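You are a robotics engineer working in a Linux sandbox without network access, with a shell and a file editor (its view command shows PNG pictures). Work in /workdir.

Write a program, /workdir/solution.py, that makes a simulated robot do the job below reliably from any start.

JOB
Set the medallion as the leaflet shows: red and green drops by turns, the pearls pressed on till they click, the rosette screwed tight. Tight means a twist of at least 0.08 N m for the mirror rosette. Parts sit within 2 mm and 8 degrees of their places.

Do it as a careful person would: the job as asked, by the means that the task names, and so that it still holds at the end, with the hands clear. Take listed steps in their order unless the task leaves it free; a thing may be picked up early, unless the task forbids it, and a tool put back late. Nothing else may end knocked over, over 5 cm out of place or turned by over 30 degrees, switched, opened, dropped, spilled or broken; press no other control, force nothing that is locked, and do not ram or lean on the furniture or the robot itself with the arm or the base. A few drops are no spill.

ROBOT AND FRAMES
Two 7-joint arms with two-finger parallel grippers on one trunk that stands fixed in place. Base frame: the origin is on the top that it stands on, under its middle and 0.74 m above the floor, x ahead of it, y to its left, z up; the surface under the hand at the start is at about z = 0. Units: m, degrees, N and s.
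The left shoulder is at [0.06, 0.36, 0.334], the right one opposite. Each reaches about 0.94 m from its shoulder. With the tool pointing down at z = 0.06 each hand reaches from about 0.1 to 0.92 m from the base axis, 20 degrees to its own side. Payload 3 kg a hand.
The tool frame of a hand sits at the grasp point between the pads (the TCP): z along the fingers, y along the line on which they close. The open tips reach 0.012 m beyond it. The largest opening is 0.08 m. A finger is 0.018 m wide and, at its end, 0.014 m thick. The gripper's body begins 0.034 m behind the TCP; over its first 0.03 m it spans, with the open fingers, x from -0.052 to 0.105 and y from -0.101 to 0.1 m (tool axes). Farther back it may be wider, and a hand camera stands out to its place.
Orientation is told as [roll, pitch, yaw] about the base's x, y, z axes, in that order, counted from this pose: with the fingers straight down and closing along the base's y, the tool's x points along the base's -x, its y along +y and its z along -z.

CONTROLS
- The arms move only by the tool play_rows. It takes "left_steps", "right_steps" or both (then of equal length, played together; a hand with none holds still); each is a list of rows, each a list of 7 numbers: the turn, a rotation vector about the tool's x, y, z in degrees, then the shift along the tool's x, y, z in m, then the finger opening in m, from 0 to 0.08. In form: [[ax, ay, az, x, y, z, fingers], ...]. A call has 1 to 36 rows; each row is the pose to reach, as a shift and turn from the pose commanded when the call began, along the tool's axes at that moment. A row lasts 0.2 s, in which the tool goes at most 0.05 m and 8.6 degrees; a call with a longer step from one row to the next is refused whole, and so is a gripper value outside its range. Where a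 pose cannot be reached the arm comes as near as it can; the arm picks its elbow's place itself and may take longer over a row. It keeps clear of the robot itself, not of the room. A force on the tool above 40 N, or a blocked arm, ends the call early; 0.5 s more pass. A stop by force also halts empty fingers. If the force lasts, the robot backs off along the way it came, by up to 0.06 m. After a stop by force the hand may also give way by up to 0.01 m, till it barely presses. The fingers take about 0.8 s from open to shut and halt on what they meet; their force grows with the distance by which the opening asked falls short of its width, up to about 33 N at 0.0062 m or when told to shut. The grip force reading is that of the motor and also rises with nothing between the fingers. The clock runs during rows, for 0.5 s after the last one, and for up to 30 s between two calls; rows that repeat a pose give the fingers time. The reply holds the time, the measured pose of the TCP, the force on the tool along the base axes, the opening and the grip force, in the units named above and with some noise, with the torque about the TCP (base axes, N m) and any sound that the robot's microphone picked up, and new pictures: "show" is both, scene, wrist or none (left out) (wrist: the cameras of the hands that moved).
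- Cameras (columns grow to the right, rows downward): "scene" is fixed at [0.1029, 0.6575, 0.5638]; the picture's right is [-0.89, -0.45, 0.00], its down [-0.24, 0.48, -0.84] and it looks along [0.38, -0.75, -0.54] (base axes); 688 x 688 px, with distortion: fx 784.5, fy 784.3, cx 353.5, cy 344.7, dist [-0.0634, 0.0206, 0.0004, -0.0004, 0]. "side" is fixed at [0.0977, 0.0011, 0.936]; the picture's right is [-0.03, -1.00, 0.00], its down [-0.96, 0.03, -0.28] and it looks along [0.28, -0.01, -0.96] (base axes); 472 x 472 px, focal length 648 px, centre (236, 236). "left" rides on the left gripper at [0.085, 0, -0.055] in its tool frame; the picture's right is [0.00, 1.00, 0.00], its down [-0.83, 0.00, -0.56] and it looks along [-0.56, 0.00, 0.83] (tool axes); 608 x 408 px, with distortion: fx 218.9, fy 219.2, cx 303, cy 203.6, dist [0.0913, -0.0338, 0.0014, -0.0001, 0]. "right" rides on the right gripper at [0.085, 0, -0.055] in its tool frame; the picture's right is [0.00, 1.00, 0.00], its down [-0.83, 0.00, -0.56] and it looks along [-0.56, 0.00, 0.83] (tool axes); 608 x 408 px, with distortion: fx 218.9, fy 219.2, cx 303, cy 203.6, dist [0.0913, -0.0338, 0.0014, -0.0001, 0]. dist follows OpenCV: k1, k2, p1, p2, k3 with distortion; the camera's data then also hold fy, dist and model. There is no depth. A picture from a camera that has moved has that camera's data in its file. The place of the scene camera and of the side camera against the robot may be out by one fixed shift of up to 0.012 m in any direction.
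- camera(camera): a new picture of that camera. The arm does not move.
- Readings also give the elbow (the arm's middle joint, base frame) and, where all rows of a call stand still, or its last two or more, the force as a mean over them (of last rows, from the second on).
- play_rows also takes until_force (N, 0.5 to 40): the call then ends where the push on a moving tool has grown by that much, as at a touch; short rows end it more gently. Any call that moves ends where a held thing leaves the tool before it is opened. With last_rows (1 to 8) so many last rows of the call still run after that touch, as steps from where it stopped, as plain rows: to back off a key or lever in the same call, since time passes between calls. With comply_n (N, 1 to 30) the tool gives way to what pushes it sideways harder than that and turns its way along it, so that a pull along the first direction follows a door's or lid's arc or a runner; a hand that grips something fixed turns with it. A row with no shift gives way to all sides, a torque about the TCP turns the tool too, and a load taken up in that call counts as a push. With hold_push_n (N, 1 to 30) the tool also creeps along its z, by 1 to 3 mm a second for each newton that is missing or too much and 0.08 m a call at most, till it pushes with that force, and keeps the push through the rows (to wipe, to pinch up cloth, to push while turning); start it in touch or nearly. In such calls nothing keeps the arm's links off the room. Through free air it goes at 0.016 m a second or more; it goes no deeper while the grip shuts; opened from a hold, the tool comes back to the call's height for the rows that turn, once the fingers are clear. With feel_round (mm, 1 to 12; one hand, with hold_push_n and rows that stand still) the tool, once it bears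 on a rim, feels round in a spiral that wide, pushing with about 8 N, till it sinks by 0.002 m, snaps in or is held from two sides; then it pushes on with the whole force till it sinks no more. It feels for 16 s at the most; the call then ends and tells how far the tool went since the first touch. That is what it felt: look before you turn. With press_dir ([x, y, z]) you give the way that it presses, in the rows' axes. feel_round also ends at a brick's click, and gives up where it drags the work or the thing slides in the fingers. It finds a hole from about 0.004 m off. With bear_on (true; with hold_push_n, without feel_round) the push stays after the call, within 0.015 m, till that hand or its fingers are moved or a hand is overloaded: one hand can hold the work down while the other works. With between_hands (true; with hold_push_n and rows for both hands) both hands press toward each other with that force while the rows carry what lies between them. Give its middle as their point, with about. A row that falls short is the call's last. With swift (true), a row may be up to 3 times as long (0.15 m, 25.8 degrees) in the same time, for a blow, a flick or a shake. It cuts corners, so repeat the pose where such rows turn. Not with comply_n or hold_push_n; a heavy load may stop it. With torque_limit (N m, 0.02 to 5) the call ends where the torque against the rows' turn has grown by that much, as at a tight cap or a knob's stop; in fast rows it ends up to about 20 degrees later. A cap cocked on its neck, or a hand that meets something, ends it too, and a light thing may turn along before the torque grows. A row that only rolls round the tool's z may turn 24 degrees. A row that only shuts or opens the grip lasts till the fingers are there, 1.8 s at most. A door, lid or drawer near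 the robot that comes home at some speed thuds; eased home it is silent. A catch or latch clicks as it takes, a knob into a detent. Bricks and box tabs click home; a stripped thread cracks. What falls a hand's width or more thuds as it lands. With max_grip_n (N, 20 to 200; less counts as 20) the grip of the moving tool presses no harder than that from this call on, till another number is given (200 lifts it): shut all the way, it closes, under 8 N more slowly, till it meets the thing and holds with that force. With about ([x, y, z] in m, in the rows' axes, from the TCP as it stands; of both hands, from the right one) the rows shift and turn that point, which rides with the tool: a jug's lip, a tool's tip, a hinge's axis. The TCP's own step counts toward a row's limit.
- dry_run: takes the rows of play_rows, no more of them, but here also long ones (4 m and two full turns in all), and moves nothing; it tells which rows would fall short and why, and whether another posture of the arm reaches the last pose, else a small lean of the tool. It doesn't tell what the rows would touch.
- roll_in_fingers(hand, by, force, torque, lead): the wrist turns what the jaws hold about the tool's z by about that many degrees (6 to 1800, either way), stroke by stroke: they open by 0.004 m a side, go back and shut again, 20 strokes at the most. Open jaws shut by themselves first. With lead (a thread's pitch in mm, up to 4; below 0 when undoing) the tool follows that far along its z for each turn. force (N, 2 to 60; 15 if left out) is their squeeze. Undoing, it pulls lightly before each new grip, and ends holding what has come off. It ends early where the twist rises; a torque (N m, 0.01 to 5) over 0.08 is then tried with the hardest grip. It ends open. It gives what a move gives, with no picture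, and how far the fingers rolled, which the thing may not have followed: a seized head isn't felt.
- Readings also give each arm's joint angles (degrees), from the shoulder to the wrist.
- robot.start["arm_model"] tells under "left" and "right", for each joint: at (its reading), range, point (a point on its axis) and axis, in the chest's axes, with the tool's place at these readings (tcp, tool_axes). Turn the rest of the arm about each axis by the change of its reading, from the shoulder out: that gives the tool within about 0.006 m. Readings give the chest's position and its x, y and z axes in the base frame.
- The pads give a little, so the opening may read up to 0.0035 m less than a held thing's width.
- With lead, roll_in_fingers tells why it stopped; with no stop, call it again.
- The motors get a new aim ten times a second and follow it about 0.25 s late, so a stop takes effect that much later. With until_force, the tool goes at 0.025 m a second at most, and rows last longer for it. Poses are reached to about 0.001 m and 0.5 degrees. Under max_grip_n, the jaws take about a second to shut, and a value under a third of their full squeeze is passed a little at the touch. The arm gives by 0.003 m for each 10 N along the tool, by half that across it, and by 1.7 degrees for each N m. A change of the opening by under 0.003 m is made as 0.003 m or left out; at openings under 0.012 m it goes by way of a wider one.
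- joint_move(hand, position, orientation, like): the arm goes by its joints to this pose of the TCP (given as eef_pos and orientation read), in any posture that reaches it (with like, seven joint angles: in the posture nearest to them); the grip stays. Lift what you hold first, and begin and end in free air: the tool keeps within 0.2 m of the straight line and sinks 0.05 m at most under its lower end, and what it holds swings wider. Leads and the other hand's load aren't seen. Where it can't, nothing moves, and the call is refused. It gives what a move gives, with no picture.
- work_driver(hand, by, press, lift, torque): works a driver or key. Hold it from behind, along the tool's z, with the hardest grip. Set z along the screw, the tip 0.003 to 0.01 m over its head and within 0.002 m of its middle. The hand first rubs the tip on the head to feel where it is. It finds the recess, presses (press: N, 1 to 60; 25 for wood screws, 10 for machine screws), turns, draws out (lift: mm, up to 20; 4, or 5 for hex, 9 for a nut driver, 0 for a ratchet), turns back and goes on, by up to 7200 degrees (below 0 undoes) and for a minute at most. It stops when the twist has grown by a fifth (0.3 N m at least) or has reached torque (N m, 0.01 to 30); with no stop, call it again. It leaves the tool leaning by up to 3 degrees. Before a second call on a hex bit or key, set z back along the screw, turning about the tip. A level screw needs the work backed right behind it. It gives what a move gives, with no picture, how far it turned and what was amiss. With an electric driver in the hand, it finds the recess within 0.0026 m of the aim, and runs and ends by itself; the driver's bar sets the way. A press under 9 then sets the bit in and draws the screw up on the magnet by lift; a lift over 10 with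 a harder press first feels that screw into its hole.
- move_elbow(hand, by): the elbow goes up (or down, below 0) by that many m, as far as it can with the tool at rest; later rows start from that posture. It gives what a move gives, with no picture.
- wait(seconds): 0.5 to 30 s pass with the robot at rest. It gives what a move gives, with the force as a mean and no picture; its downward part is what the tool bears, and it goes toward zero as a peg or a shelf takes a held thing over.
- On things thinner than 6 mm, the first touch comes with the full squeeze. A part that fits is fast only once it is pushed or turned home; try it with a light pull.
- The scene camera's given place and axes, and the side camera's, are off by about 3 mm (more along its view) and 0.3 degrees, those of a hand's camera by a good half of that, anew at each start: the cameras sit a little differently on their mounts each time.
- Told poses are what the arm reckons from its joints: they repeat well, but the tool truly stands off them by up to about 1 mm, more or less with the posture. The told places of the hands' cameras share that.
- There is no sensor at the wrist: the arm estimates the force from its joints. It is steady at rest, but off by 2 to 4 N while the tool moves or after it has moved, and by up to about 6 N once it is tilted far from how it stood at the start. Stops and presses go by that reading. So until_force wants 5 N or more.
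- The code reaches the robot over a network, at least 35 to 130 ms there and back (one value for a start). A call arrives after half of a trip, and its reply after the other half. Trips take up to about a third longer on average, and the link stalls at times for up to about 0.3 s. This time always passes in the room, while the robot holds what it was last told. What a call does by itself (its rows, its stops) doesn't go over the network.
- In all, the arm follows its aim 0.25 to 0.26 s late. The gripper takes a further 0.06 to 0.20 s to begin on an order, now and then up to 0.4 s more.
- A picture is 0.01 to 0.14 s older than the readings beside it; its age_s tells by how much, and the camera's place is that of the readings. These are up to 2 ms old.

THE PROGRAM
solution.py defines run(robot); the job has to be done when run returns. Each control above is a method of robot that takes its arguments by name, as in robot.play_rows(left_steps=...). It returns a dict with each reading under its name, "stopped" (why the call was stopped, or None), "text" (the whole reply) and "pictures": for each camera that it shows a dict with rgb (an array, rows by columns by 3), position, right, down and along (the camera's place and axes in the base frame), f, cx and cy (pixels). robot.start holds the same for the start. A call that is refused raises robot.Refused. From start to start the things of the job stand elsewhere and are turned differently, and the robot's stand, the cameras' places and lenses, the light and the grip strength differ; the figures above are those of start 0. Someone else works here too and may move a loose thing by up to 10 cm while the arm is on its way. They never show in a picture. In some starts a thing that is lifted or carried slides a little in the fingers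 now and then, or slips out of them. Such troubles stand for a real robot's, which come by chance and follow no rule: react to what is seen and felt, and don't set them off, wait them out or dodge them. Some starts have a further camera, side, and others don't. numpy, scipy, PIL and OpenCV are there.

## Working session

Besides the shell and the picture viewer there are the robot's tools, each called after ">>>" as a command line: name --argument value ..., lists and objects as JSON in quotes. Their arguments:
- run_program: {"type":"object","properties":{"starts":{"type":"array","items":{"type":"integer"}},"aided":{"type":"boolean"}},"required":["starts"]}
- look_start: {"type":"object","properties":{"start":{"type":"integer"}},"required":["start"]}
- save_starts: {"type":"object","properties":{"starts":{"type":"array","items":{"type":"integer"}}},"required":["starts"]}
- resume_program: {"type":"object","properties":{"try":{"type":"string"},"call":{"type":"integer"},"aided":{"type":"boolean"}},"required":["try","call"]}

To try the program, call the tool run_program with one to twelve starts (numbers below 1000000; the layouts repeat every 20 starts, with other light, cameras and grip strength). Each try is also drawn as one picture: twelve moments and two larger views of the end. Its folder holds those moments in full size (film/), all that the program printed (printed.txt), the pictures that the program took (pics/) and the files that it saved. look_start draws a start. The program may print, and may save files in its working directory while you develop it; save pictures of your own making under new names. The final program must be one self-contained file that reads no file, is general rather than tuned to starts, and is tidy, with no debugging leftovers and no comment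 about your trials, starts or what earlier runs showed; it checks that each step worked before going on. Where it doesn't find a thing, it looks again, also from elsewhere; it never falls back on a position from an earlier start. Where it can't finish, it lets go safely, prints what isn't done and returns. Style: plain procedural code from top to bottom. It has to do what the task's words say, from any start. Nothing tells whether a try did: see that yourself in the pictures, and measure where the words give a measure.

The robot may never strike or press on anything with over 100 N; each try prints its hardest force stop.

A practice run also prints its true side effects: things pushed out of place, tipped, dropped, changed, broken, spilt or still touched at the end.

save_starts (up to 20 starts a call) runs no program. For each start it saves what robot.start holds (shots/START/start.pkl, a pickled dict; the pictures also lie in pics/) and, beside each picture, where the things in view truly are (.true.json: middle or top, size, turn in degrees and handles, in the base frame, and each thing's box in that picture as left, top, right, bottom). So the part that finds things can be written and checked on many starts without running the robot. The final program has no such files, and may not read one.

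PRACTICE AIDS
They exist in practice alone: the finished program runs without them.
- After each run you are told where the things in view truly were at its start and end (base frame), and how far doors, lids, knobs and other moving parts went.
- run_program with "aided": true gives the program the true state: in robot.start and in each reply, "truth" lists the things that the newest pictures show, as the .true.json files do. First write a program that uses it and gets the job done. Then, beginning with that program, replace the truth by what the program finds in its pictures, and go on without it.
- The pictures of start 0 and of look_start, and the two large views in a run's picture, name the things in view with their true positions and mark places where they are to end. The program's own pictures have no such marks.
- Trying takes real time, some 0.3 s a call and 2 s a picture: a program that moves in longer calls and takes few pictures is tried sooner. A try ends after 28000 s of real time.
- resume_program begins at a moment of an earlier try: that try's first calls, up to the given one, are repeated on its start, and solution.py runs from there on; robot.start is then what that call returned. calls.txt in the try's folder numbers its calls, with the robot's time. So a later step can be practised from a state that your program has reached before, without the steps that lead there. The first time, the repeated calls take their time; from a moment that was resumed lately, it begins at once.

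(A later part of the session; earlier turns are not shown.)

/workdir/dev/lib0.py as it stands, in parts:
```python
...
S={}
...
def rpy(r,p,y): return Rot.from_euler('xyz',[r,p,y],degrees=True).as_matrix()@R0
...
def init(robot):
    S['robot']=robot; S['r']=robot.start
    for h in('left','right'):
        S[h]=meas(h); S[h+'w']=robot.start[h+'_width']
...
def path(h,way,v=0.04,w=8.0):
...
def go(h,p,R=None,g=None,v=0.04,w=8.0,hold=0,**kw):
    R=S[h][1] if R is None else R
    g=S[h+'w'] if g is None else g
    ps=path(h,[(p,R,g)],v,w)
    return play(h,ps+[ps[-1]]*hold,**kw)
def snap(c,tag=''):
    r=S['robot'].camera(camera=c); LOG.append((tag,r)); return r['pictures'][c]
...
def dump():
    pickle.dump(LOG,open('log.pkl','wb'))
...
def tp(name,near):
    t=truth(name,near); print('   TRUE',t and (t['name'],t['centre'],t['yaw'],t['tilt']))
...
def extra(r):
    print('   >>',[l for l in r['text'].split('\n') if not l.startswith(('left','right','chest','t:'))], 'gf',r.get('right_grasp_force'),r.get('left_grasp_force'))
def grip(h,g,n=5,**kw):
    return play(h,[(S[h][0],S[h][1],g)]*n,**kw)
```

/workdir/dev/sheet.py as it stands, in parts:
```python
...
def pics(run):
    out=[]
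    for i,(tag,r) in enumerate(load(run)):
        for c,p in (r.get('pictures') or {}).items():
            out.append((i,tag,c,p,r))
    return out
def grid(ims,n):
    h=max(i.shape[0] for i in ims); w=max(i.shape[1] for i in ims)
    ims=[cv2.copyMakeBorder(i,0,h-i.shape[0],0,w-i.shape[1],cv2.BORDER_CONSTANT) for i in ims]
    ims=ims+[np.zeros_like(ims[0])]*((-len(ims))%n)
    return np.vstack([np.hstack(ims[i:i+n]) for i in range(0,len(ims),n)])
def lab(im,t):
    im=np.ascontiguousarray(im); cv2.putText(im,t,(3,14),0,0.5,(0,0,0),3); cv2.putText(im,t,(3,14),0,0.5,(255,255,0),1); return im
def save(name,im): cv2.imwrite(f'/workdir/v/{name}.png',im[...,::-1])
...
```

>>> run_program --starts '[10]' --aided true

```text
start 10: the program ran to its end; ended at 169 s after 64 calls; force stops 1, the hardest at 47 N; side effects: none; picture: runs/004_start10/film.png
truly, at the start (base frame, m): red drop stone middle [0.433, 0.062, 0.017], turned -109.0 degrees; green drop stone middle [0.328, -0.331, 0.007], turned -117.0 degrees; red drop stone middle [0.264, 0.152, 0.017], turned -9.0 degrees; green drop stone middle [0.356, -0.139, 0.017], turned 162.0 degrees; red drop stone middle [0.466, -0.172, 0.017], turned -77.0 degrees; green drop stone middle [0.345, -0.243, 0.017], turned 30.0 degrees; half drilled pearl middle [0.353, 0.179, 0.017], turned 164.0 degrees; half drilled pearl middle [0.36, 0.057, 0.017], turned -169.0 degrees; half drilled pearl middle [0.266, 0.219, 0.007], turned 143.0 degrees; half drilled pearl middle [0.355, -0.175, 0.017], turned 90.0 degrees; half drilled pearl middle [0.237, -0.22, 0.017], turned 7.0 degrees; half drilled pearl middle [0.256, -0.126, 0.017], turned -154.0 degrees; mirror rosette middle [0.423, -0.17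, 0.022], turned 90.0 degrees; medallion leaflet middle [0.598, -0.019, 0.133], turned -91.0 degrees; medallion frame middle [0.37, -0.04, 0.026], turned -90.0 degrees; blue setting board middle [0.355, -0.04, 0.009], turned -90.0 degrees
truly, at the end (base frame, m): red drop stone middle [0.433, 0.062, 0.017], turned -109.0 degrees; green drop stone middle [0.328, -0.331, 0.007], turned -117.0 degrees; red drop stone middle [0.264, 0.152, 0.017], turned -9.0 degrees; green drop stone middle [0.356, -0.139, 0.017], turned 162.0 degrees; red drop stone middle [0.466, -0.172, 0.017], turned -77.0 degrees; green drop stone middle [0.345, -0.243, 0.017], turned 30.0 degrees; half drilled pearl middle [0.353, 0.179, 0.017], turned 164.0 degrees; half drilled pearl middle [0.317, -0.04, 0.044], turned 109.0 degrees; half drilled pearl middle [0.266, 0.219, 0.007], turned 143.0 degrees; half drilled pearl middle [0.355, -0.175, 0.017], turned 90.0 degrees; half drilled pearl middle [0.237, -0.22, 0.017], turned 7.0 degrees; half drilled pearl middle [0.256, -0.126, 0.017], turned -154.0 degrees; mirror rosette middle [0.37, -0.042, 0.046], turned 96.0 degrees; medallion frame middle [0.37, -0.042, 0.026], turned -92.0 degrees; blue setting board middle [0.355, -0.04, 0.009], turned -90.0 degrees; medallion leaflet middle [0.598, -0.019, 0.133], turned -91.0 degrees
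 -0.0396  0.0644] err [ 0.7  0.4 -0.6] [-0.1  0.  -0.1] F [0.8, -0.6, -0.3] w 0.036
   >> ['stops so far: 1, the hardest at 47 N'] gf 28.9 0.1
down right t 68.0 p [ 0.3708 -0.0398  0.0634] err [ 0.8  0.2 -0.6] [-0.1  0.  -0.1] F [-0.1, 1.6, -0.4] w 0.036
   >> ['stops so far: 1, the hardest at 47 N'] gf 28.7 0.1
down right t 69.2 p [ 0.3708 -0.0397  0.0623] err [ 0.8  0.3 -0.7] [-0.1  0.  -0.1] F [0.8, 0.8, -0.3] w 0.036
   >> ['stops so far: 1, the hardest at 47 N'] gf 29.4 0.0
down right t 70.3 p [ 0.3707 -0.0397  0.0614] err [ 0.7  0.3 -0.6] [-0.1  0.  -0.1] F [1.1, 1.2, -1.1] w 0.036
   >> ['stops so far: 1, the hardest at 47 N'] gf 29.7 0.1
down right t 71.5 p [ 0.3705 -0.0398  0.0605] err [ 0.5  0.2 -0.5] [-0.1  0.  -0.1] F [0.9, 0.7, -0.6] w 0.036
   >> ['stops so far: 1, the hardest at 47 N'] gf 28.8 0.1
down right t 72.7 p [ 0.3708 -0.04    0.0596] err [ 0.8  0.  -0.4] [-0.1  0.  -0.1] F [1.2, 1.6, -1.9] w 0.036
   >> ['stops so far: 1, the hardest at 47 N'] gf 29.4 0.1
down right t 73.9 p [ 0.3706 -0.04    0.0582] err [ 0.6  0.  -0.8] [-0.1  0.1 -0.1] F [1.5, 0.1, -0.3] w 0.036
   >> ['stops so far: 1, the hardest at 47 N'] gf 29.0 0.1
down right t 75.0 p [ 0.3706 -0.0399  0.0582] err [0.6 0.1 0.2] [-0.1  0.  -0.1] F [0.6, -0.1, 2.9] w 0.036
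   >> ['stops so far: 1, the hardest at 47 N'] gf 28.8 0.1
down right t 76.2 p [ 0.3706 -0.0399  0.0582] err [0.6 0.1 1.2] [-0.1  0.  -0.1] F [0.8, -0.1, 3.1] w 0.036
   >> ['stops so far: 1, the hardest at 47 N'] gf 29.2 0.1
down right t 77.4 p [ 0.3706 -0.0399  0.0582] err [0.6 0.1 2.2] [-0.1  0.  -0.1] F [-0.2, -0.8, 6.0] w 0.036
   >> ['stops so far: 1, the hardest at 47 N'] gf 29.1 0.0
down right t 78.5 p [ 0.3706 -0.0399  0.0582] err [0.6 0.1 3.2] [-0.1  0.  -0.1] F [-0.9, -1.6, 9.0] w 0.036
   >> ['stops so far: 1, the hardest at 47 N'] gf 29.4 0.0
   >> ['stops so far: 1, the hardest at 47 N', 'fingers rolled: 1000.0', 'strokes: 7'] gf 0.0 0.1
[0.3702, -0.0408, 0.0564] [-0.4, 0.3, -100.6] 0.0551 144.2
   TRUE ('mirror rosette', [0.369, -0.042, 0.046], 169.0, 0)
   >> ['stops so far: 1, the hardest at 47 N', 'fingers rolled: 64.0', 'strokes: 3', 'stopped: the twist at the wrist rose to the torque asked for'] gf 0.1 0.0
[0.3698, -0.0417, 0.0557] [0.0, 0.2, 5.2] 0.0551 167.5
   TRUE ('mirror rosette', [0.37, -0.042, 0.046], 96.0, 0)
after right t 168.5 p [ 0.3702 -0.0407  0.1004] err [ 0.2 -0.7  0.4] [-0.   0.   0.1] F [-0.7, 0.2, -2.6] w 0.0551
   TRUE ('mirror rosette', [0.37, -0.042, 0.046], 96.0, 0)
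```

```bash
cd /workdir; grep -v "stops so far: 1, the hardest at 47 N'\] gf\|>> \[\] gf" runs/004_start10/printed.txt | cut -c1-200 | head -64;  python3 - <<'E'
import sys; sys.path.insert(0,'dev')
from sheet import *
P=pics('004_start10')
save('a',grid([lab(cv2.resize(p[3]['rgb'][150:350,203:403],None,fx=1.5,fy=1.5,interpolation=cv2.INTER_CUBIC),f'{p[0]} {p[1]}') for p in P],6))
E
```

```text
 left t 2.9 p [0.3507 0.3997 0.3008] err [ 0.7 -0.3  0.8] [0. 0. 0.] F [-0.7, -0.7, -2.0] w 0.08
pre right t 5.7 p [ 0.3505 -0.1369  0.0794] err [-0.3  0.4 -0.6] [ 0.19 -0.06  0.1 ] F [-0.1, 0.7, 0.6] w 0.0304
at right t 7.1 p [ 0.3507 -0.1368  0.0393] err [-0.1  0.5 11.8] [0.32 0.   0.1 ] F [-1.1, -0.1, 1.7] w 0.0302
   >> ['stops so far: 1, the hardest at 47 N', 'stopped in row 3 (right hand): the force on the tool passed its limit at 47 N (the readings are from after the stop); the commanded pose is now the meas
held right t 9.7 p [ 0.3513 -0.1368  0.0385] err [ 0.6  0.  -0.8] [ 0.1  -0.03  0.1 ] F [0.9, -0.9, -0.7] w 0.0
   TRUE ('green drop stone', [0.356, -0.139, 0.017], 162.0, 0)
up right t 10.8 p [ 0.3512 -0.1371  0.0795] err [ 0.4  0.2 -0.5] [-0.  -0.   0.1] F [1.2, -0.1, -1.6] w 0.0
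   TRUE ('green drop stone', [0.356, -0.139, 0.017], 162.0, 0)
over right t 12.0 p [ 0.3406 -0.0223  0.0793] err [ 0.5  0.5 -0.7] [-0.5  -0.06 -0.  ] F [1.5, 1.3, -1.2] w 0.0
   TRUE ('green drop stone', [0.356, -0.139, 0.017], 162.0, 0)
over right t 12.9 p [ 0.3402 -0.0229  0.0595] err [ 0.1 -0.1 -0.5] [-0.27 -0.07  0.2 ] F [-0.6, 0.0, 0.1] w 0.0
   TRUE ('green drop stone', [0.356, -0.139, 0.017], 162.0, 0)
down right t 14.1 p [ 0.3404 -0.0229  0.0578] err [ 0.3 -0.1 -0.2] [-0.27 -0.07  0.2 ] F [-1.0, 0.0, 1.0] w 0.0
down right t 15.3 p [ 0.3404 -0.0229  0.0558] err [ 0.3 -0.1 -0.2] [-0.27 -0.07  0.2 ] F [-1.2, 0.9, -0.3] w 0.0
down right t 16.4 p [ 0.3402 -0.0231  0.0547] err [ 0.1 -0.3 -0.3] [-0.27 -0.07  0.2 ] F [-0.5, 1.0, -0.9] w 0.0
down right t 17.6 p [ 0.3405 -0.023   0.0537] err [ 0.4 -0.2 -0.3] [-0.27 -0.07  0.2 ] F [0.0, 1.6, 0.0] w 0.0
down right t 18.8 p [ 0.3405 -0.0229  0.0527] err [ 0.4 -0.1 -0.3] [-0.27 -0.07  0.2 ] F [0.7, 1.3, -1.2] w 0.0
down right t 19.9 p [ 0.3404 -0.0229  0.0516] err [ 0.3 -0.1 -0.4] [-0.27 -0.07  0.2 ] F [-0.6, 3.1, -0.3] w 0.0
down right t 21.1 p [ 0.3403 -0.023   0.0507] err [ 0.2 -0.2 -0.3] [-0.27 -0.07  0.2 ] F [-0.9, 2.1, 1.1] w 0.0
down right t 22.3 p [ 0.3404 -0.023   0.0504] err [ 0.3 -0.2  0.4] [-0.19 -0.12  0.2 ] F [0.2, 2.4, 2.9] w 0.0
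rel right t 24.4 p [ 0.3403 -0.023   0.0504] err [ 0.2 -0.2  0.4] [-0.19 -0.12  0.2 ] F [-1.0, -0.3, 5.5] w 0.0217
   TRUE ('green drop stone', [0.356, -0.139, 0.017], 162.0, 0)
after right t 25.1 p [ 0.3405 -0.0226  0.0791] err [ 0.4  0.2 -0.9] [-0.19 -0.12  0.2 ] F [1.5, 0.9, -0.3] w 0.022
   TRUE ('green drop stone', [0.356, -0.139, 0.017], 162.0, 0)
pre right t 28.8 p [0.3602 0.057  0.0796] err [ 0.2  0.  -0.4] [-0.3  0.1  0.2] F [-0.3, 0.7, -1.2] w 0.0299
at right t 30.0 p [0.3601 0.0566 0.0229] err [ 0.1 -0.4 -0.6] [-0.3  0.1 -0.1] F [-1.2, 1.9, -0.2] w 0.0299
held right t 31.9 p [0.36   0.0566 0.0228] err [ 0.  -0.4 -0.7] [-0.3  0.1 -0.1] F [-1.1, 1.8, -0.2] w 0.0142
   TRUE ('half drilled pearl', [0.36, 0.057, 0.017], -169.0, 0)
up right t 32.9 p [0.3607 0.0567 0.0796] err [ 0.7 -0.3 -0.4] [-0.2  0.1 -0.1] F [1.0, 2.1, -3.1] w 0.0142
   TRUE ('half drilled pearl', [0.36, 0.057, 0.074], -169.0, 0)
 right t 35.9 p [ 0.3177 -0.0404  0.08  ] err [ 0.7 -0.4  0. ] [-0.2  0.1  0.3] F [1.8, 1.4, 0.1] w 0.0142
over right t 36.7 p [ 0.3171 -0.0397  0.0594] err [ 0.1  0.3 -0.6] [-0.2  0.2  0.4] F [-0.7, 1.5, -0.1] w 0.0142
   TRUE ('half drilled pearl', [0.317, -0.04, 0.054], 101.0, 0)
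down right t 37.9 p [ 0.3171 -0.0398  0.0565] err [ 0.1  0.2 -0.5] [-0.2  0.2  0.4] F [1.0, 0.4, 0.5] w 0.0142
down right t 39.1 p [ 0.3171 -0.0397  0.0556] err [ 0.1  0.3 -0.4] [-0.2  0.2 -0.1] F [-1.8, 0.4, 0.7] w 0.0142
down right t 40.2 p [ 0.317  -0.0398  0.0545] err [ 0.   0.2 -0.5] [-0.2  0.2 -0.1] F [-0.1, 1.7, -0.2] w 0.0142
down right t 41.4 p [ 0.3171 -0.0397  0.0533] err [ 0.1  0.3 -0.7] [-0.2  0.2 -0.1] F [0.3, 0.5, -2.3] w 0.0142
down right t 42.6 p [ 0.3171 -0.0398  0.0524] err [ 0.1  0.2 -0.6] [-0.2  0.2 -0.1] F [0.4, 1.1, -0.8] w 0.0142
down right t 43.7 p [ 0.3172 -0.0398  0.0514] err [ 0.2  0.2 -0.6] [-0.2  0.2 -0.1] F [0.2, 1.1, -0.4] w 0.0142
down right t 44.9 p [ 0.317  -0.0398  0.0504] err [ 0.   0.2 -0.6] [-0.2  0.2 -0.1] F [-1.3, 1.7, -0.7] w 0.0142
down right t 46.1 p [ 0.317  -0.0398  0.0499] err [ 0.   0.2 -0.1] [-0.2  0.2 -0.1] F [-2.2, -0.1, 4.4] w 0.0142
down right t 47.3 p [ 0.317  -0.0398  0.0499] err [0.  0.2 0.9] [-0.2  0.2 -0.1] F [-0.9, 0.6, 1.3] w 0.0142
down right t 48.4 p [ 0.317  -0.0398  0.0499] err [0.  0.2 1.9] [-0.2  0.1 -0.1] F [-0.2, -0.5, 2.0] w 0.0142
down right t 49.6 p [ 0.3176 -0.0394  0.0494] err [0.6 0.6 2.4] [-0.2  0.1 -0.1] F [-1.7, -0.7, 9.9] w 0.0142
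down right t 50.8 p [ 0.3177 -0.0394  0.0492] err [0.7 0.6 3.2] [-0.2  0.1 -0.1] F [-1.1, -1.3, 10.5] w 0.0139
down right t 51.9 p [ 0.3176 -0.0392  0.0487] err [0.6 0.8 3.7] [-0.2  0.1 -0.1] F [-1.9, -2.1, 13.4] w 0.0136
rel right t 54.3 p [ 0.3175 -0.0394  0.049 ] err [0.5 0.6 4. ] [-0.2  0.2 -0.1] F [-0.1, -0.6, -2.1] w 0.0217
   TRUE ('half drilled pearl', [0.317, -0.04, 0.044], 110.0, 0)
after right t 55.0 p [ 0.3175 -0.0396  0.0802] err [0.5 0.4 0.2] [-0.1  0.  -0.1] F [1.3, 1.3, 1.6] w 0.0217
   TRUE ('half drilled pearl', [0.317, -0.04, 0.044], 110.0, 0)
pre right t 56.6 p [ 0.4241 -0.1703  0.0797] err [ 1.1 -0.3 -0.3] [ 0.   0.1 -0.1] F [0.0, 2.6, -0.7] w 0.0496
at right t 57.8 p [ 0.4236 -0.1696  0.0317] err [ 0.6  0.4 -0.3] [-0.1 -0.  -0. ] F [0.6, -0.6, -0.6] w 0.0496
held right t 59.6 p [ 0.4238 -0.1698  0.0315] err [ 0.8  0.2 -0.5] [-0.1  0.  -0.1] F [0.2, -1.1, -0.8] w 0.036
   TRUE ('mirror rosette', [0.423, -0.17, 0.022], 90.0, 0)
up right t 60.6 p [ 0.4231 -0.1704  0.0895] err [ 0.1 -0.4 -0.5] [-0.1  0.  -0.1] F [-0.1, 1.7, 0.1] w 0.036
   TRUE ('mirror rosette', [0.422, -0.17, 0.079], 90.0, 0)
 right t 62.7 p [ 0.3715 -0.0404  0.0902] err [ 1.5 -0.4  0.2] [-0.1  0.  -0.1] F [-0.7, 1.3, -0.2] w 0.036
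over right t 63.7 p [ 0.3707 -0.0406  0.0672] err [ 0.7 -0.6 -0.8] [-0.1  0.  -0.1] F [-1.1, 0.9, 0.1] w 0.036
   TRUE ('mirror rosette', [0.37, -0.04, 0.057], 90.0, 1)
down right t 65.7 p [ 0.3705 -0.0394  0.0655] err [ 0.5  0.6 -0.5] [-0.1 -0.  -0. ] F [0.7, 0.6, 0.2] w 0.036
down right t 66.8 p [ 0.3707 -0.0396  0.0644] err [ 0.7  0.4 -0.6] [-0.1  0.  -0.1] F [0.8, -0.6, -0.3] w 0.036
down right t 68.0 p [ 0.3708 -0.0398  0.0634] err [ 0.8  0.2 -0.6] [-0.1  0.  -0.1] F [-0.1, 1.6, -0.4] w 0.036
down right t 69.2 p [ 0.3708 -0.0397  0.0623] err [ 0.8  0.3 -0.7] [-0.1  0.  -0.1] F [0.8, 0.8, -0.3] w 0.036
down right t 70.3 p [ 0.3707 -0.0397  0.0614] err [ 0.7  0.3 -0.6] [-0.1  0.  -0.1] F [1.1, 1.2, -1.1] w 0.036
```

View /workdir/v/a.png

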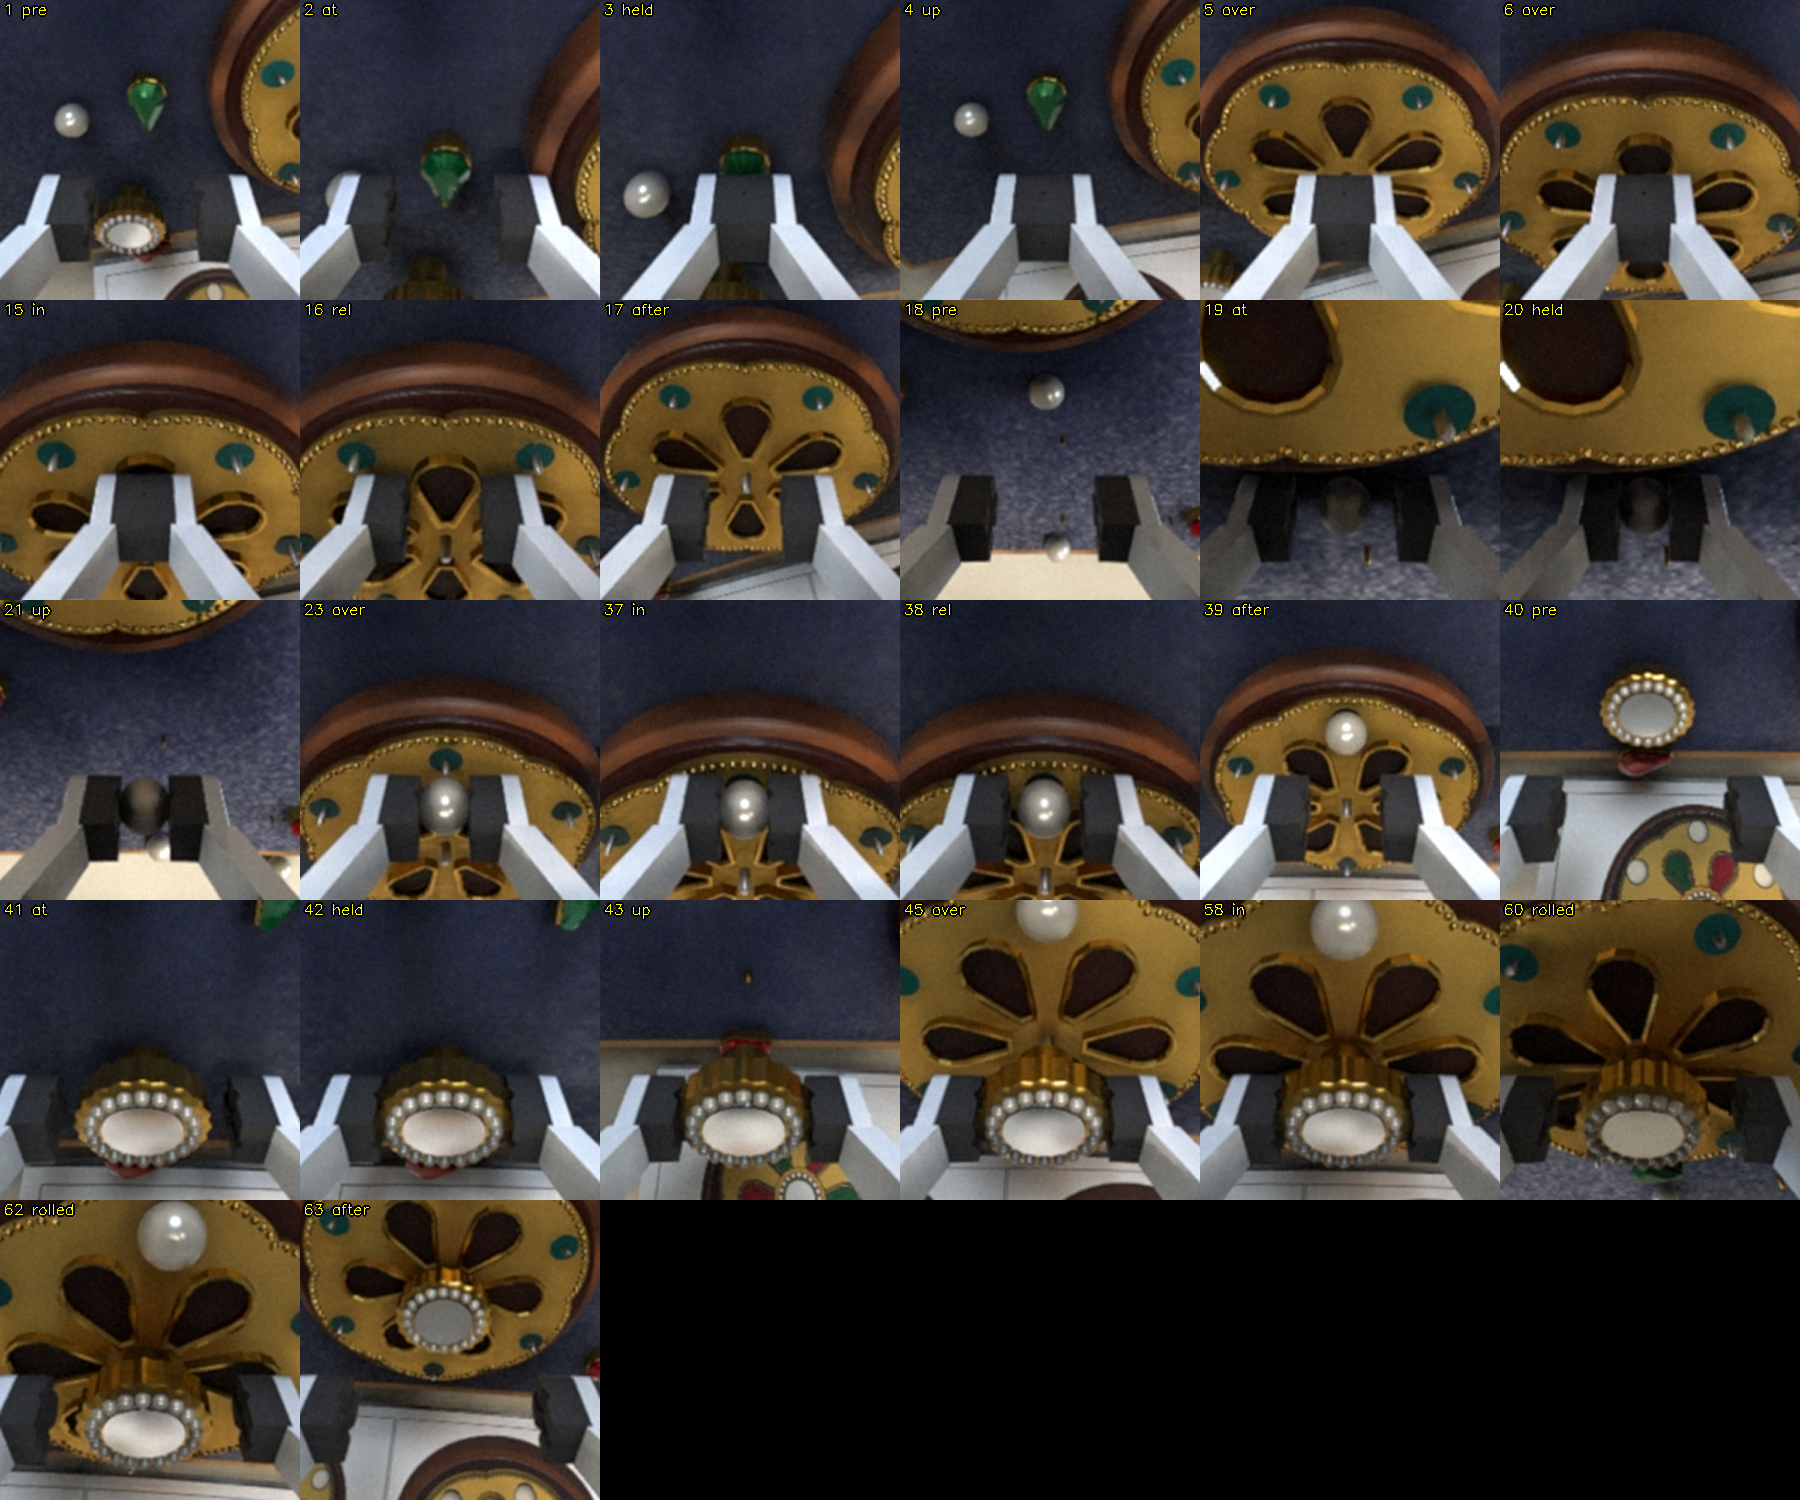

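```bash
cd /workdir; cat > dev/x4.py <<'E'
def rowsof(h,poses):
    p0,Rc=S[h]
    return [list(map(float,Rot.from_matrix(Rc.T@R).as_rotvec(degrees=True)))+list(map(float,Rc.T@(p-p0)))+[float(g)] for p,R,g in poses]
def showit(tag):
    h='right'; c=np.array([0.33,-0.04,0.16])
    RR=rpy(0,-56,90); RL=rpy(0,-56,-90)
    go(h,c+[0,-0.02,0],rpy(0,0,90)); go(h,c+[0,-0.02,0],RR,show='wrist',tag=tag); print(S['r']['right_joint angles'])
    go('left',[0.33,0.25,0.2],RL); go('left',c+[0,0.02,0],RL,show='wrist',tag=tag); print(S['r']['left_joint angles'])
    go('left',c+[0,0.02,0.03],RL,show='wrist',tag=tag)
    go('left',c+[0,0.05,0.0],RL)
    go(h,c+[0,-0.02,0],rpy(0,-20,90)); snap('left',tag)
    go(h,c+[0,-0.02,0],rpy(0,-75,90)); snap('left',tag)
    go('left',[0.33,0.30,0.25],RL)
    go(h,c+[0,-0.02,0],rpy(0,0,90))
def run(robot):
    init(robot)
    try:
        go('left',[0.35,0.40,0.30],rpy(0,0,0))
        h='right'; C=np.array([0.37,-0.04,0]); Z=np.array([0,0,1.])
        r=robot.dry_run(right_steps=rowsof(h,[(np.array([0.3,0,0.1]),rpy(0,0,-120),0.03),(np.array([0.3,0.6,0.1]),rpy(0,0,-170),0.03)])); print(r)
        r=robot.dry_run(right_steps=rowsof(h,[(np.array([0.3,0,0.1]),rpy(0,0,20),0.03)])); print(r)
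        # pearl
        g=np.array([0.36,0.057,0])
        go(h,g+Z*0.08,rpy(0,0,0),g=0.022)
        go(h,g+Z*0.08,rpy(0,0,90),g=0.022)
        go(h,g+Z*0.0235,v=0.02)
        extra(grip(h,0.0,max_grip_n=200,tag='held'))
        go(h,g+Z*0.08)
        showit('pearl')
        g=C+[-0.053,0,0]
        go(h,g+Z*0.08,rpy(0,0,0)); 
        for d in [(0,0),(1,0),(1.5,0),(2,0),(2.5,0),(-1,0),(-1.5,0),(-2,0),(-2.5,0),(0,1),(0,1.5),(0,2),(0,2.5),(0,-1),(0,-1.5),(0,-2),(0,-2.5),(0,0)]:
            q=g+np.array([d[0],d[1],0])/1000
            go(h,q+Z*0.059,hold=1,tag=f'a{d}')
            r=go(h,q+Z*0.0503,v=0.001,until_force=5,tag=f'B{d}'); tp('pearl',g); tp('frame',g)
            go(h,S[h][0]*[1,1,0]+Z*0.059,v=0.004,tag='c')
        go(h,g+Z*0.050,v=0.001,until_force=5,show='wrist',tag='on')
        grip(h,0.022,show='wrist',tag='rel'); tp('pearl',g)
        go(h,g+Z*0.08); grip(h,0.0)
        go(h,g+Z*0.066)
        for z in np.arange(0.064,0.050,-0.001):
            r=go(h,g+Z*z,hold=2,tag='press'); extra(r); tp('pearl',g)
            if abs(r['right_force'][2])>30: break
        go(h,g+Z*0.08,show='wrist',tag='after'); tp('pearl',g)
        # stone
        c=np.array([0.345,-0.243,0]); a=np.radians(30); u=np.array([np.cos(a),np.sin(a),0])
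        g=c+u*0.0055
        go(h,g+Z*0.08,rpy(0,0,30),g=0.026,show='wrist',tag='pre')
        go(h,g+Z*0.0275,v=0.01,show='wrist',tag='at')
        extra(grip(h,0.0,show='wrist',tag='held')); tp('green',c)
        go(h,g+Z*0.08,show='wrist',tag='up'); tp('green',c)
        showit('stone')
        a=np.radians(90); u=np.array([np.cos(a),np.sin(a),0]); g=C+u*(0.029+0.0055)
        go(h,g+Z*0.08,rpy(0,0,90),show='wrist',tag='over'); tp('green',g)
        for d in [(0,0),(1,0),(1.5,0),(2,0),(2.5,0),(-1,0),(-1.5,0),(-2,0),(-2.5,0),(0,1),(0,1.5),(0,2),(0,2.5),(0,-1),(0,-1.5),(0,-2),(0,-2.5),(0,0)]:
            q=g+np.array([d[0],d[1],0])/1000
            go(h,q+Z*0.059,hold=1,tag=f'a{d}')
            r=go(h,q+Z*0.050,v=0.001,until_force=5,tag=f'B{d}'); tp('green',g); tp('frame',g)
            go(h,S[h][0]*[1,1,0]+Z*0.059,v=0.004,tag='c')
        go(h,g+Z*0.050,v=0.001,until_force=5,show='wrist',tag='on')
        grip(h,0.022,show='wrist',tag='rel'); tp('green',g)
        go(h,g+Z*0.08,show='wrist',tag='after'); tp('green',g)
        # rosette
        g=np.array([0.423,-0.17,0])
        go(h,g+Z*0.08,rpy(0,0,0),g=0.05)
        go(h,g+Z*0.032,v=0.02)
        extra(grip(h,0.0,max_grip_n=200,tag='held'))
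        go(h,g+Z*0.09)
        showit('ros')
        g=C
        go(h,g+Z*0.09,rpy(0,0,0))
        for d in [(0,0),(1,0),(1.5,0),(2,0),(2.5,0),(-1,0),(-1.5,0),(-2,0),(-2.5,0),(0,1),(0,1.5),(0,2),(0,2.5),(0,-1),(0,-1.5),(0,-2),(0,-2.5),(0,0)]:
            q=g+np.array([d[0],d[1],0])/1000
            go(h,q+Z*0.067,hold=1,tag=f'a{d}')
            r=go(h,q+Z*0.056,v=0.001,until_force=5,tag=f'B{d}'); tp('rosette',g); tp('frame',g)
            go(h,S[h][0]*[1,1,0]+Z*0.067,v=0.004,tag='c')
    finally:
        dump()
E
cat dev/lib0.py dev/x4.py > solution.py
```

```text
(no output)
```

>>> run_program --starts '[10]' --aided true

```text
start 10: the program ran to its end; ended at 328 s after 240 calls; force stops 0; side effects: md rosette is still touched; picture: runs/005_start10/film.png
truly, at the start (base frame, m): red drop stone middle [0.433, 0.062, 0.017], turned -109.0 degrees; green drop stone middle [0.328, -0.331, 0.007], turned -117.0 degrees; red drop stone middle [0.264, 0.152, 0.017], turned -9.0 degrees; green drop stone middle [0.356, -0.139, 0.017], turned 162.0 degrees; red drop stone middle [0.466, -0.172, 0.017], turned -77.0 degrees; green drop stone middle [0.345, -0.243, 0.017], turned 30.0 degrees; half drilled pearl middle [0.353, 0.179, 0.017], turned 164.0 degrees; half drilled pearl middle [0.36, 0.057, 0.017], turned -169.0 degrees; half drilled pearl middle [0.266, 0.219, 0.007], turned 143.0 degrees; half drilled pearl middle [0.355, -0.175, 0.017], turned 90.0 degrees; half drilled pearl middle [0.237, -0.22, 0.017], turned 7.0 degrees; half drilled pearl middle [0.256, -0.126, 0.017], turned -154.0 degrees; mirror rosette middle [0.423, -0.17, 0.022], turned 90.0 degrees; medallion leaflet middle [0.598, -0.019, 0.133], turned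 -91.0 degrees; medallion frame middle [0.37, -0.04, 0.026], turned -90.0 degrees; blue setting board middle [0.355, -0.04, 0.009], turned -90.0 degrees
truly, at the end (base frame, m): red drop stone middle [0.433, 0.062, 0.017], turned -109.0 degrees; green drop stone middle [0.328, -0.331, 0.007], turned -117.0 degrees; red drop stone middle [0.264, 0.152, 0.017], turned -9.0 degrees; green drop stone middle [0.356, -0.139, 0.017], turned 162.0 degrees; red drop stone middle [0.466, -0.172, 0.017], turned -77.0 degrees; green drop stone middle [0.368, -0.012, 0.041], turned 90.0 degrees; half drilled pearl middle [0.353, 0.179, 0.017], turned 164.0 degrees; half drilled pearl middle [0.143, -0.02, 0.007], turned -155.0 degrees; half drilled pearl middle [0.266, 0.219, 0.007], turned 143.0 degrees; half drilled pearl middle [0.355, -0.175, 0.017], turned 90.0 degrees; half drilled pearl middle [0.237, -0.22, 0.017], turned 7.0 degrees; half drilled pearl middle [0.256, -0.126, 0.017], turned -154.0 degrees; mirror rosette middle [0.37, -0.04, 0.055], turned 90.0 degrees; medallion frame middle [0.368, -0.041, 0.026], turned -90.0 degrees; blue setting board middle [0.355, -0.04, 0.009], turned -90.0 degrees; medallion leaflet middle [0.598, -0.019, 0.133], turned -91.0 degrees
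 [ 0.3698 -0.0418  0.0673] err [-0.2 -0.3  0.3] [0. 0. 0.] F [0.1, 0.2, -0.5] w 0.0357
B(0, -1.5) right t 316.8 p [ 0.3702 -0.0419  0.0649] err [ 0.2 -0.4  8.9] [0. 0. 0.] F [1.1, 0.8, -0.4] w 0.0357
   >> ["stopped in row 6 (right hand): the force on the tool changed by as much as was asked; the commanded pose now lies on the row's line, as far along as the tool got"] gf 28.5 0.1
   TRUE ('mirror rosette', [0.371, -0.042, 0.054], 90.0, 1)
   TRUE ('medallion frame', [0.368, -0.041, 0.026], -90.0, 0)
c right t 317.6 p [ 0.3692 -0.0415  0.0667] err [-1.   0.4 -0.3] [0. 0. 0.] F [-0.6, 1.0, -1.0] w 0.0357
a(0, -2) right t 318.6 p [ 0.3692 -0.0415  0.0667] err [-0.8  0.5 -0.3] [0. 0. 0.] F [-0.7, 1.0, -1.0] w 0.0357
B(0, -2) right t 320.4 p [ 0.369  -0.0417  0.0638] err [-1.   0.3  7.8] [0. 0. 0.] F [0.1, 1.9, 0.9] w 0.0357
   >> ["stopped in row 6 (right hand): the force on the tool changed by as much as was asked; the commanded pose now lies on the row's line, as far along as the tool got"] gf 28.3 0.2
   TRUE ('mirror rosette', [0.37, -0.042, 0.053], 90.0, 1)
   TRUE ('medallion frame', [0.368, -0.041, 0.026], -90.0, 0)
c right t 321.2 p [ 0.3689 -0.0418  0.0669] err [-0.1 -0.1 -0.1] [0. 0. 0.] F [-0.6, 1.0, 0.2] w 0.0357
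a(0, -2.5) right t 322.2 p [ 0.3703 -0.0424  0.0675] err [0.3 0.1 0.5] [0. 0. 0.] F [-1.0, 2.0, 0.1] w 0.0357
B(0, -2.5) right t 323.7 p [ 0.3708 -0.0424  0.0648] err [0.8 0.1 8.8] [0. 0. 0.] F [-0.3, 1.8, 0.8] w 0.0357
   >> ["stopped in row 5 (right hand): the force on the tool changed by as much as was asked; the commanded pose now lies on the row's line, as far along as the tool got"] gf 28.1 0.1
   TRUE ('mirror rosette', [0.371, -0.042, 0.054], 90.0, 1)
   TRUE ('medallion frame', [0.368, -0.041, 0.026], -90.0, 0)
c right t 324.5 p [ 0.3707 -0.0426  0.0667] err [-0.1 -0.2 -0.3] [0. 0. 0.] F [0.5, 3.4, -2.6] w 0.0357
a(0, 0) right t 325.4 p [ 0.3696 -0.0401  0.0666] err [-0.4 -0.1 -0.4] [0. 0. 0.] F [0.4, 0.9, -1.8] w 0.0357
B(0, 0) right t 327.0 p [ 0.3698 -0.0403  0.0645] err [-0.2 -0.3  8.5] [0. 0. 0.] F [2.7, -0.7, 0.2] w 0.0357
   >> ["stopped in row 5 (right hand): the force on the tool changed by as much as was asked; the commanded pose now lies on the row's line, as far along as the tool got"] gf 28.7 0.1
   TRUE ('mirror rosette', [0.371, -0.04, 0.053], 90.0, 1)
   TRUE ('medallion frame', [0.368, -0.041, 0.026], -90.0, 0)
c right t 327.8 p [ 0.3695 -0.0403  0.0664] err [-0.3  0.  -0.6] [0. 0. 0.] F [0.8, 0.5, 0.8] w 0.0357
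```

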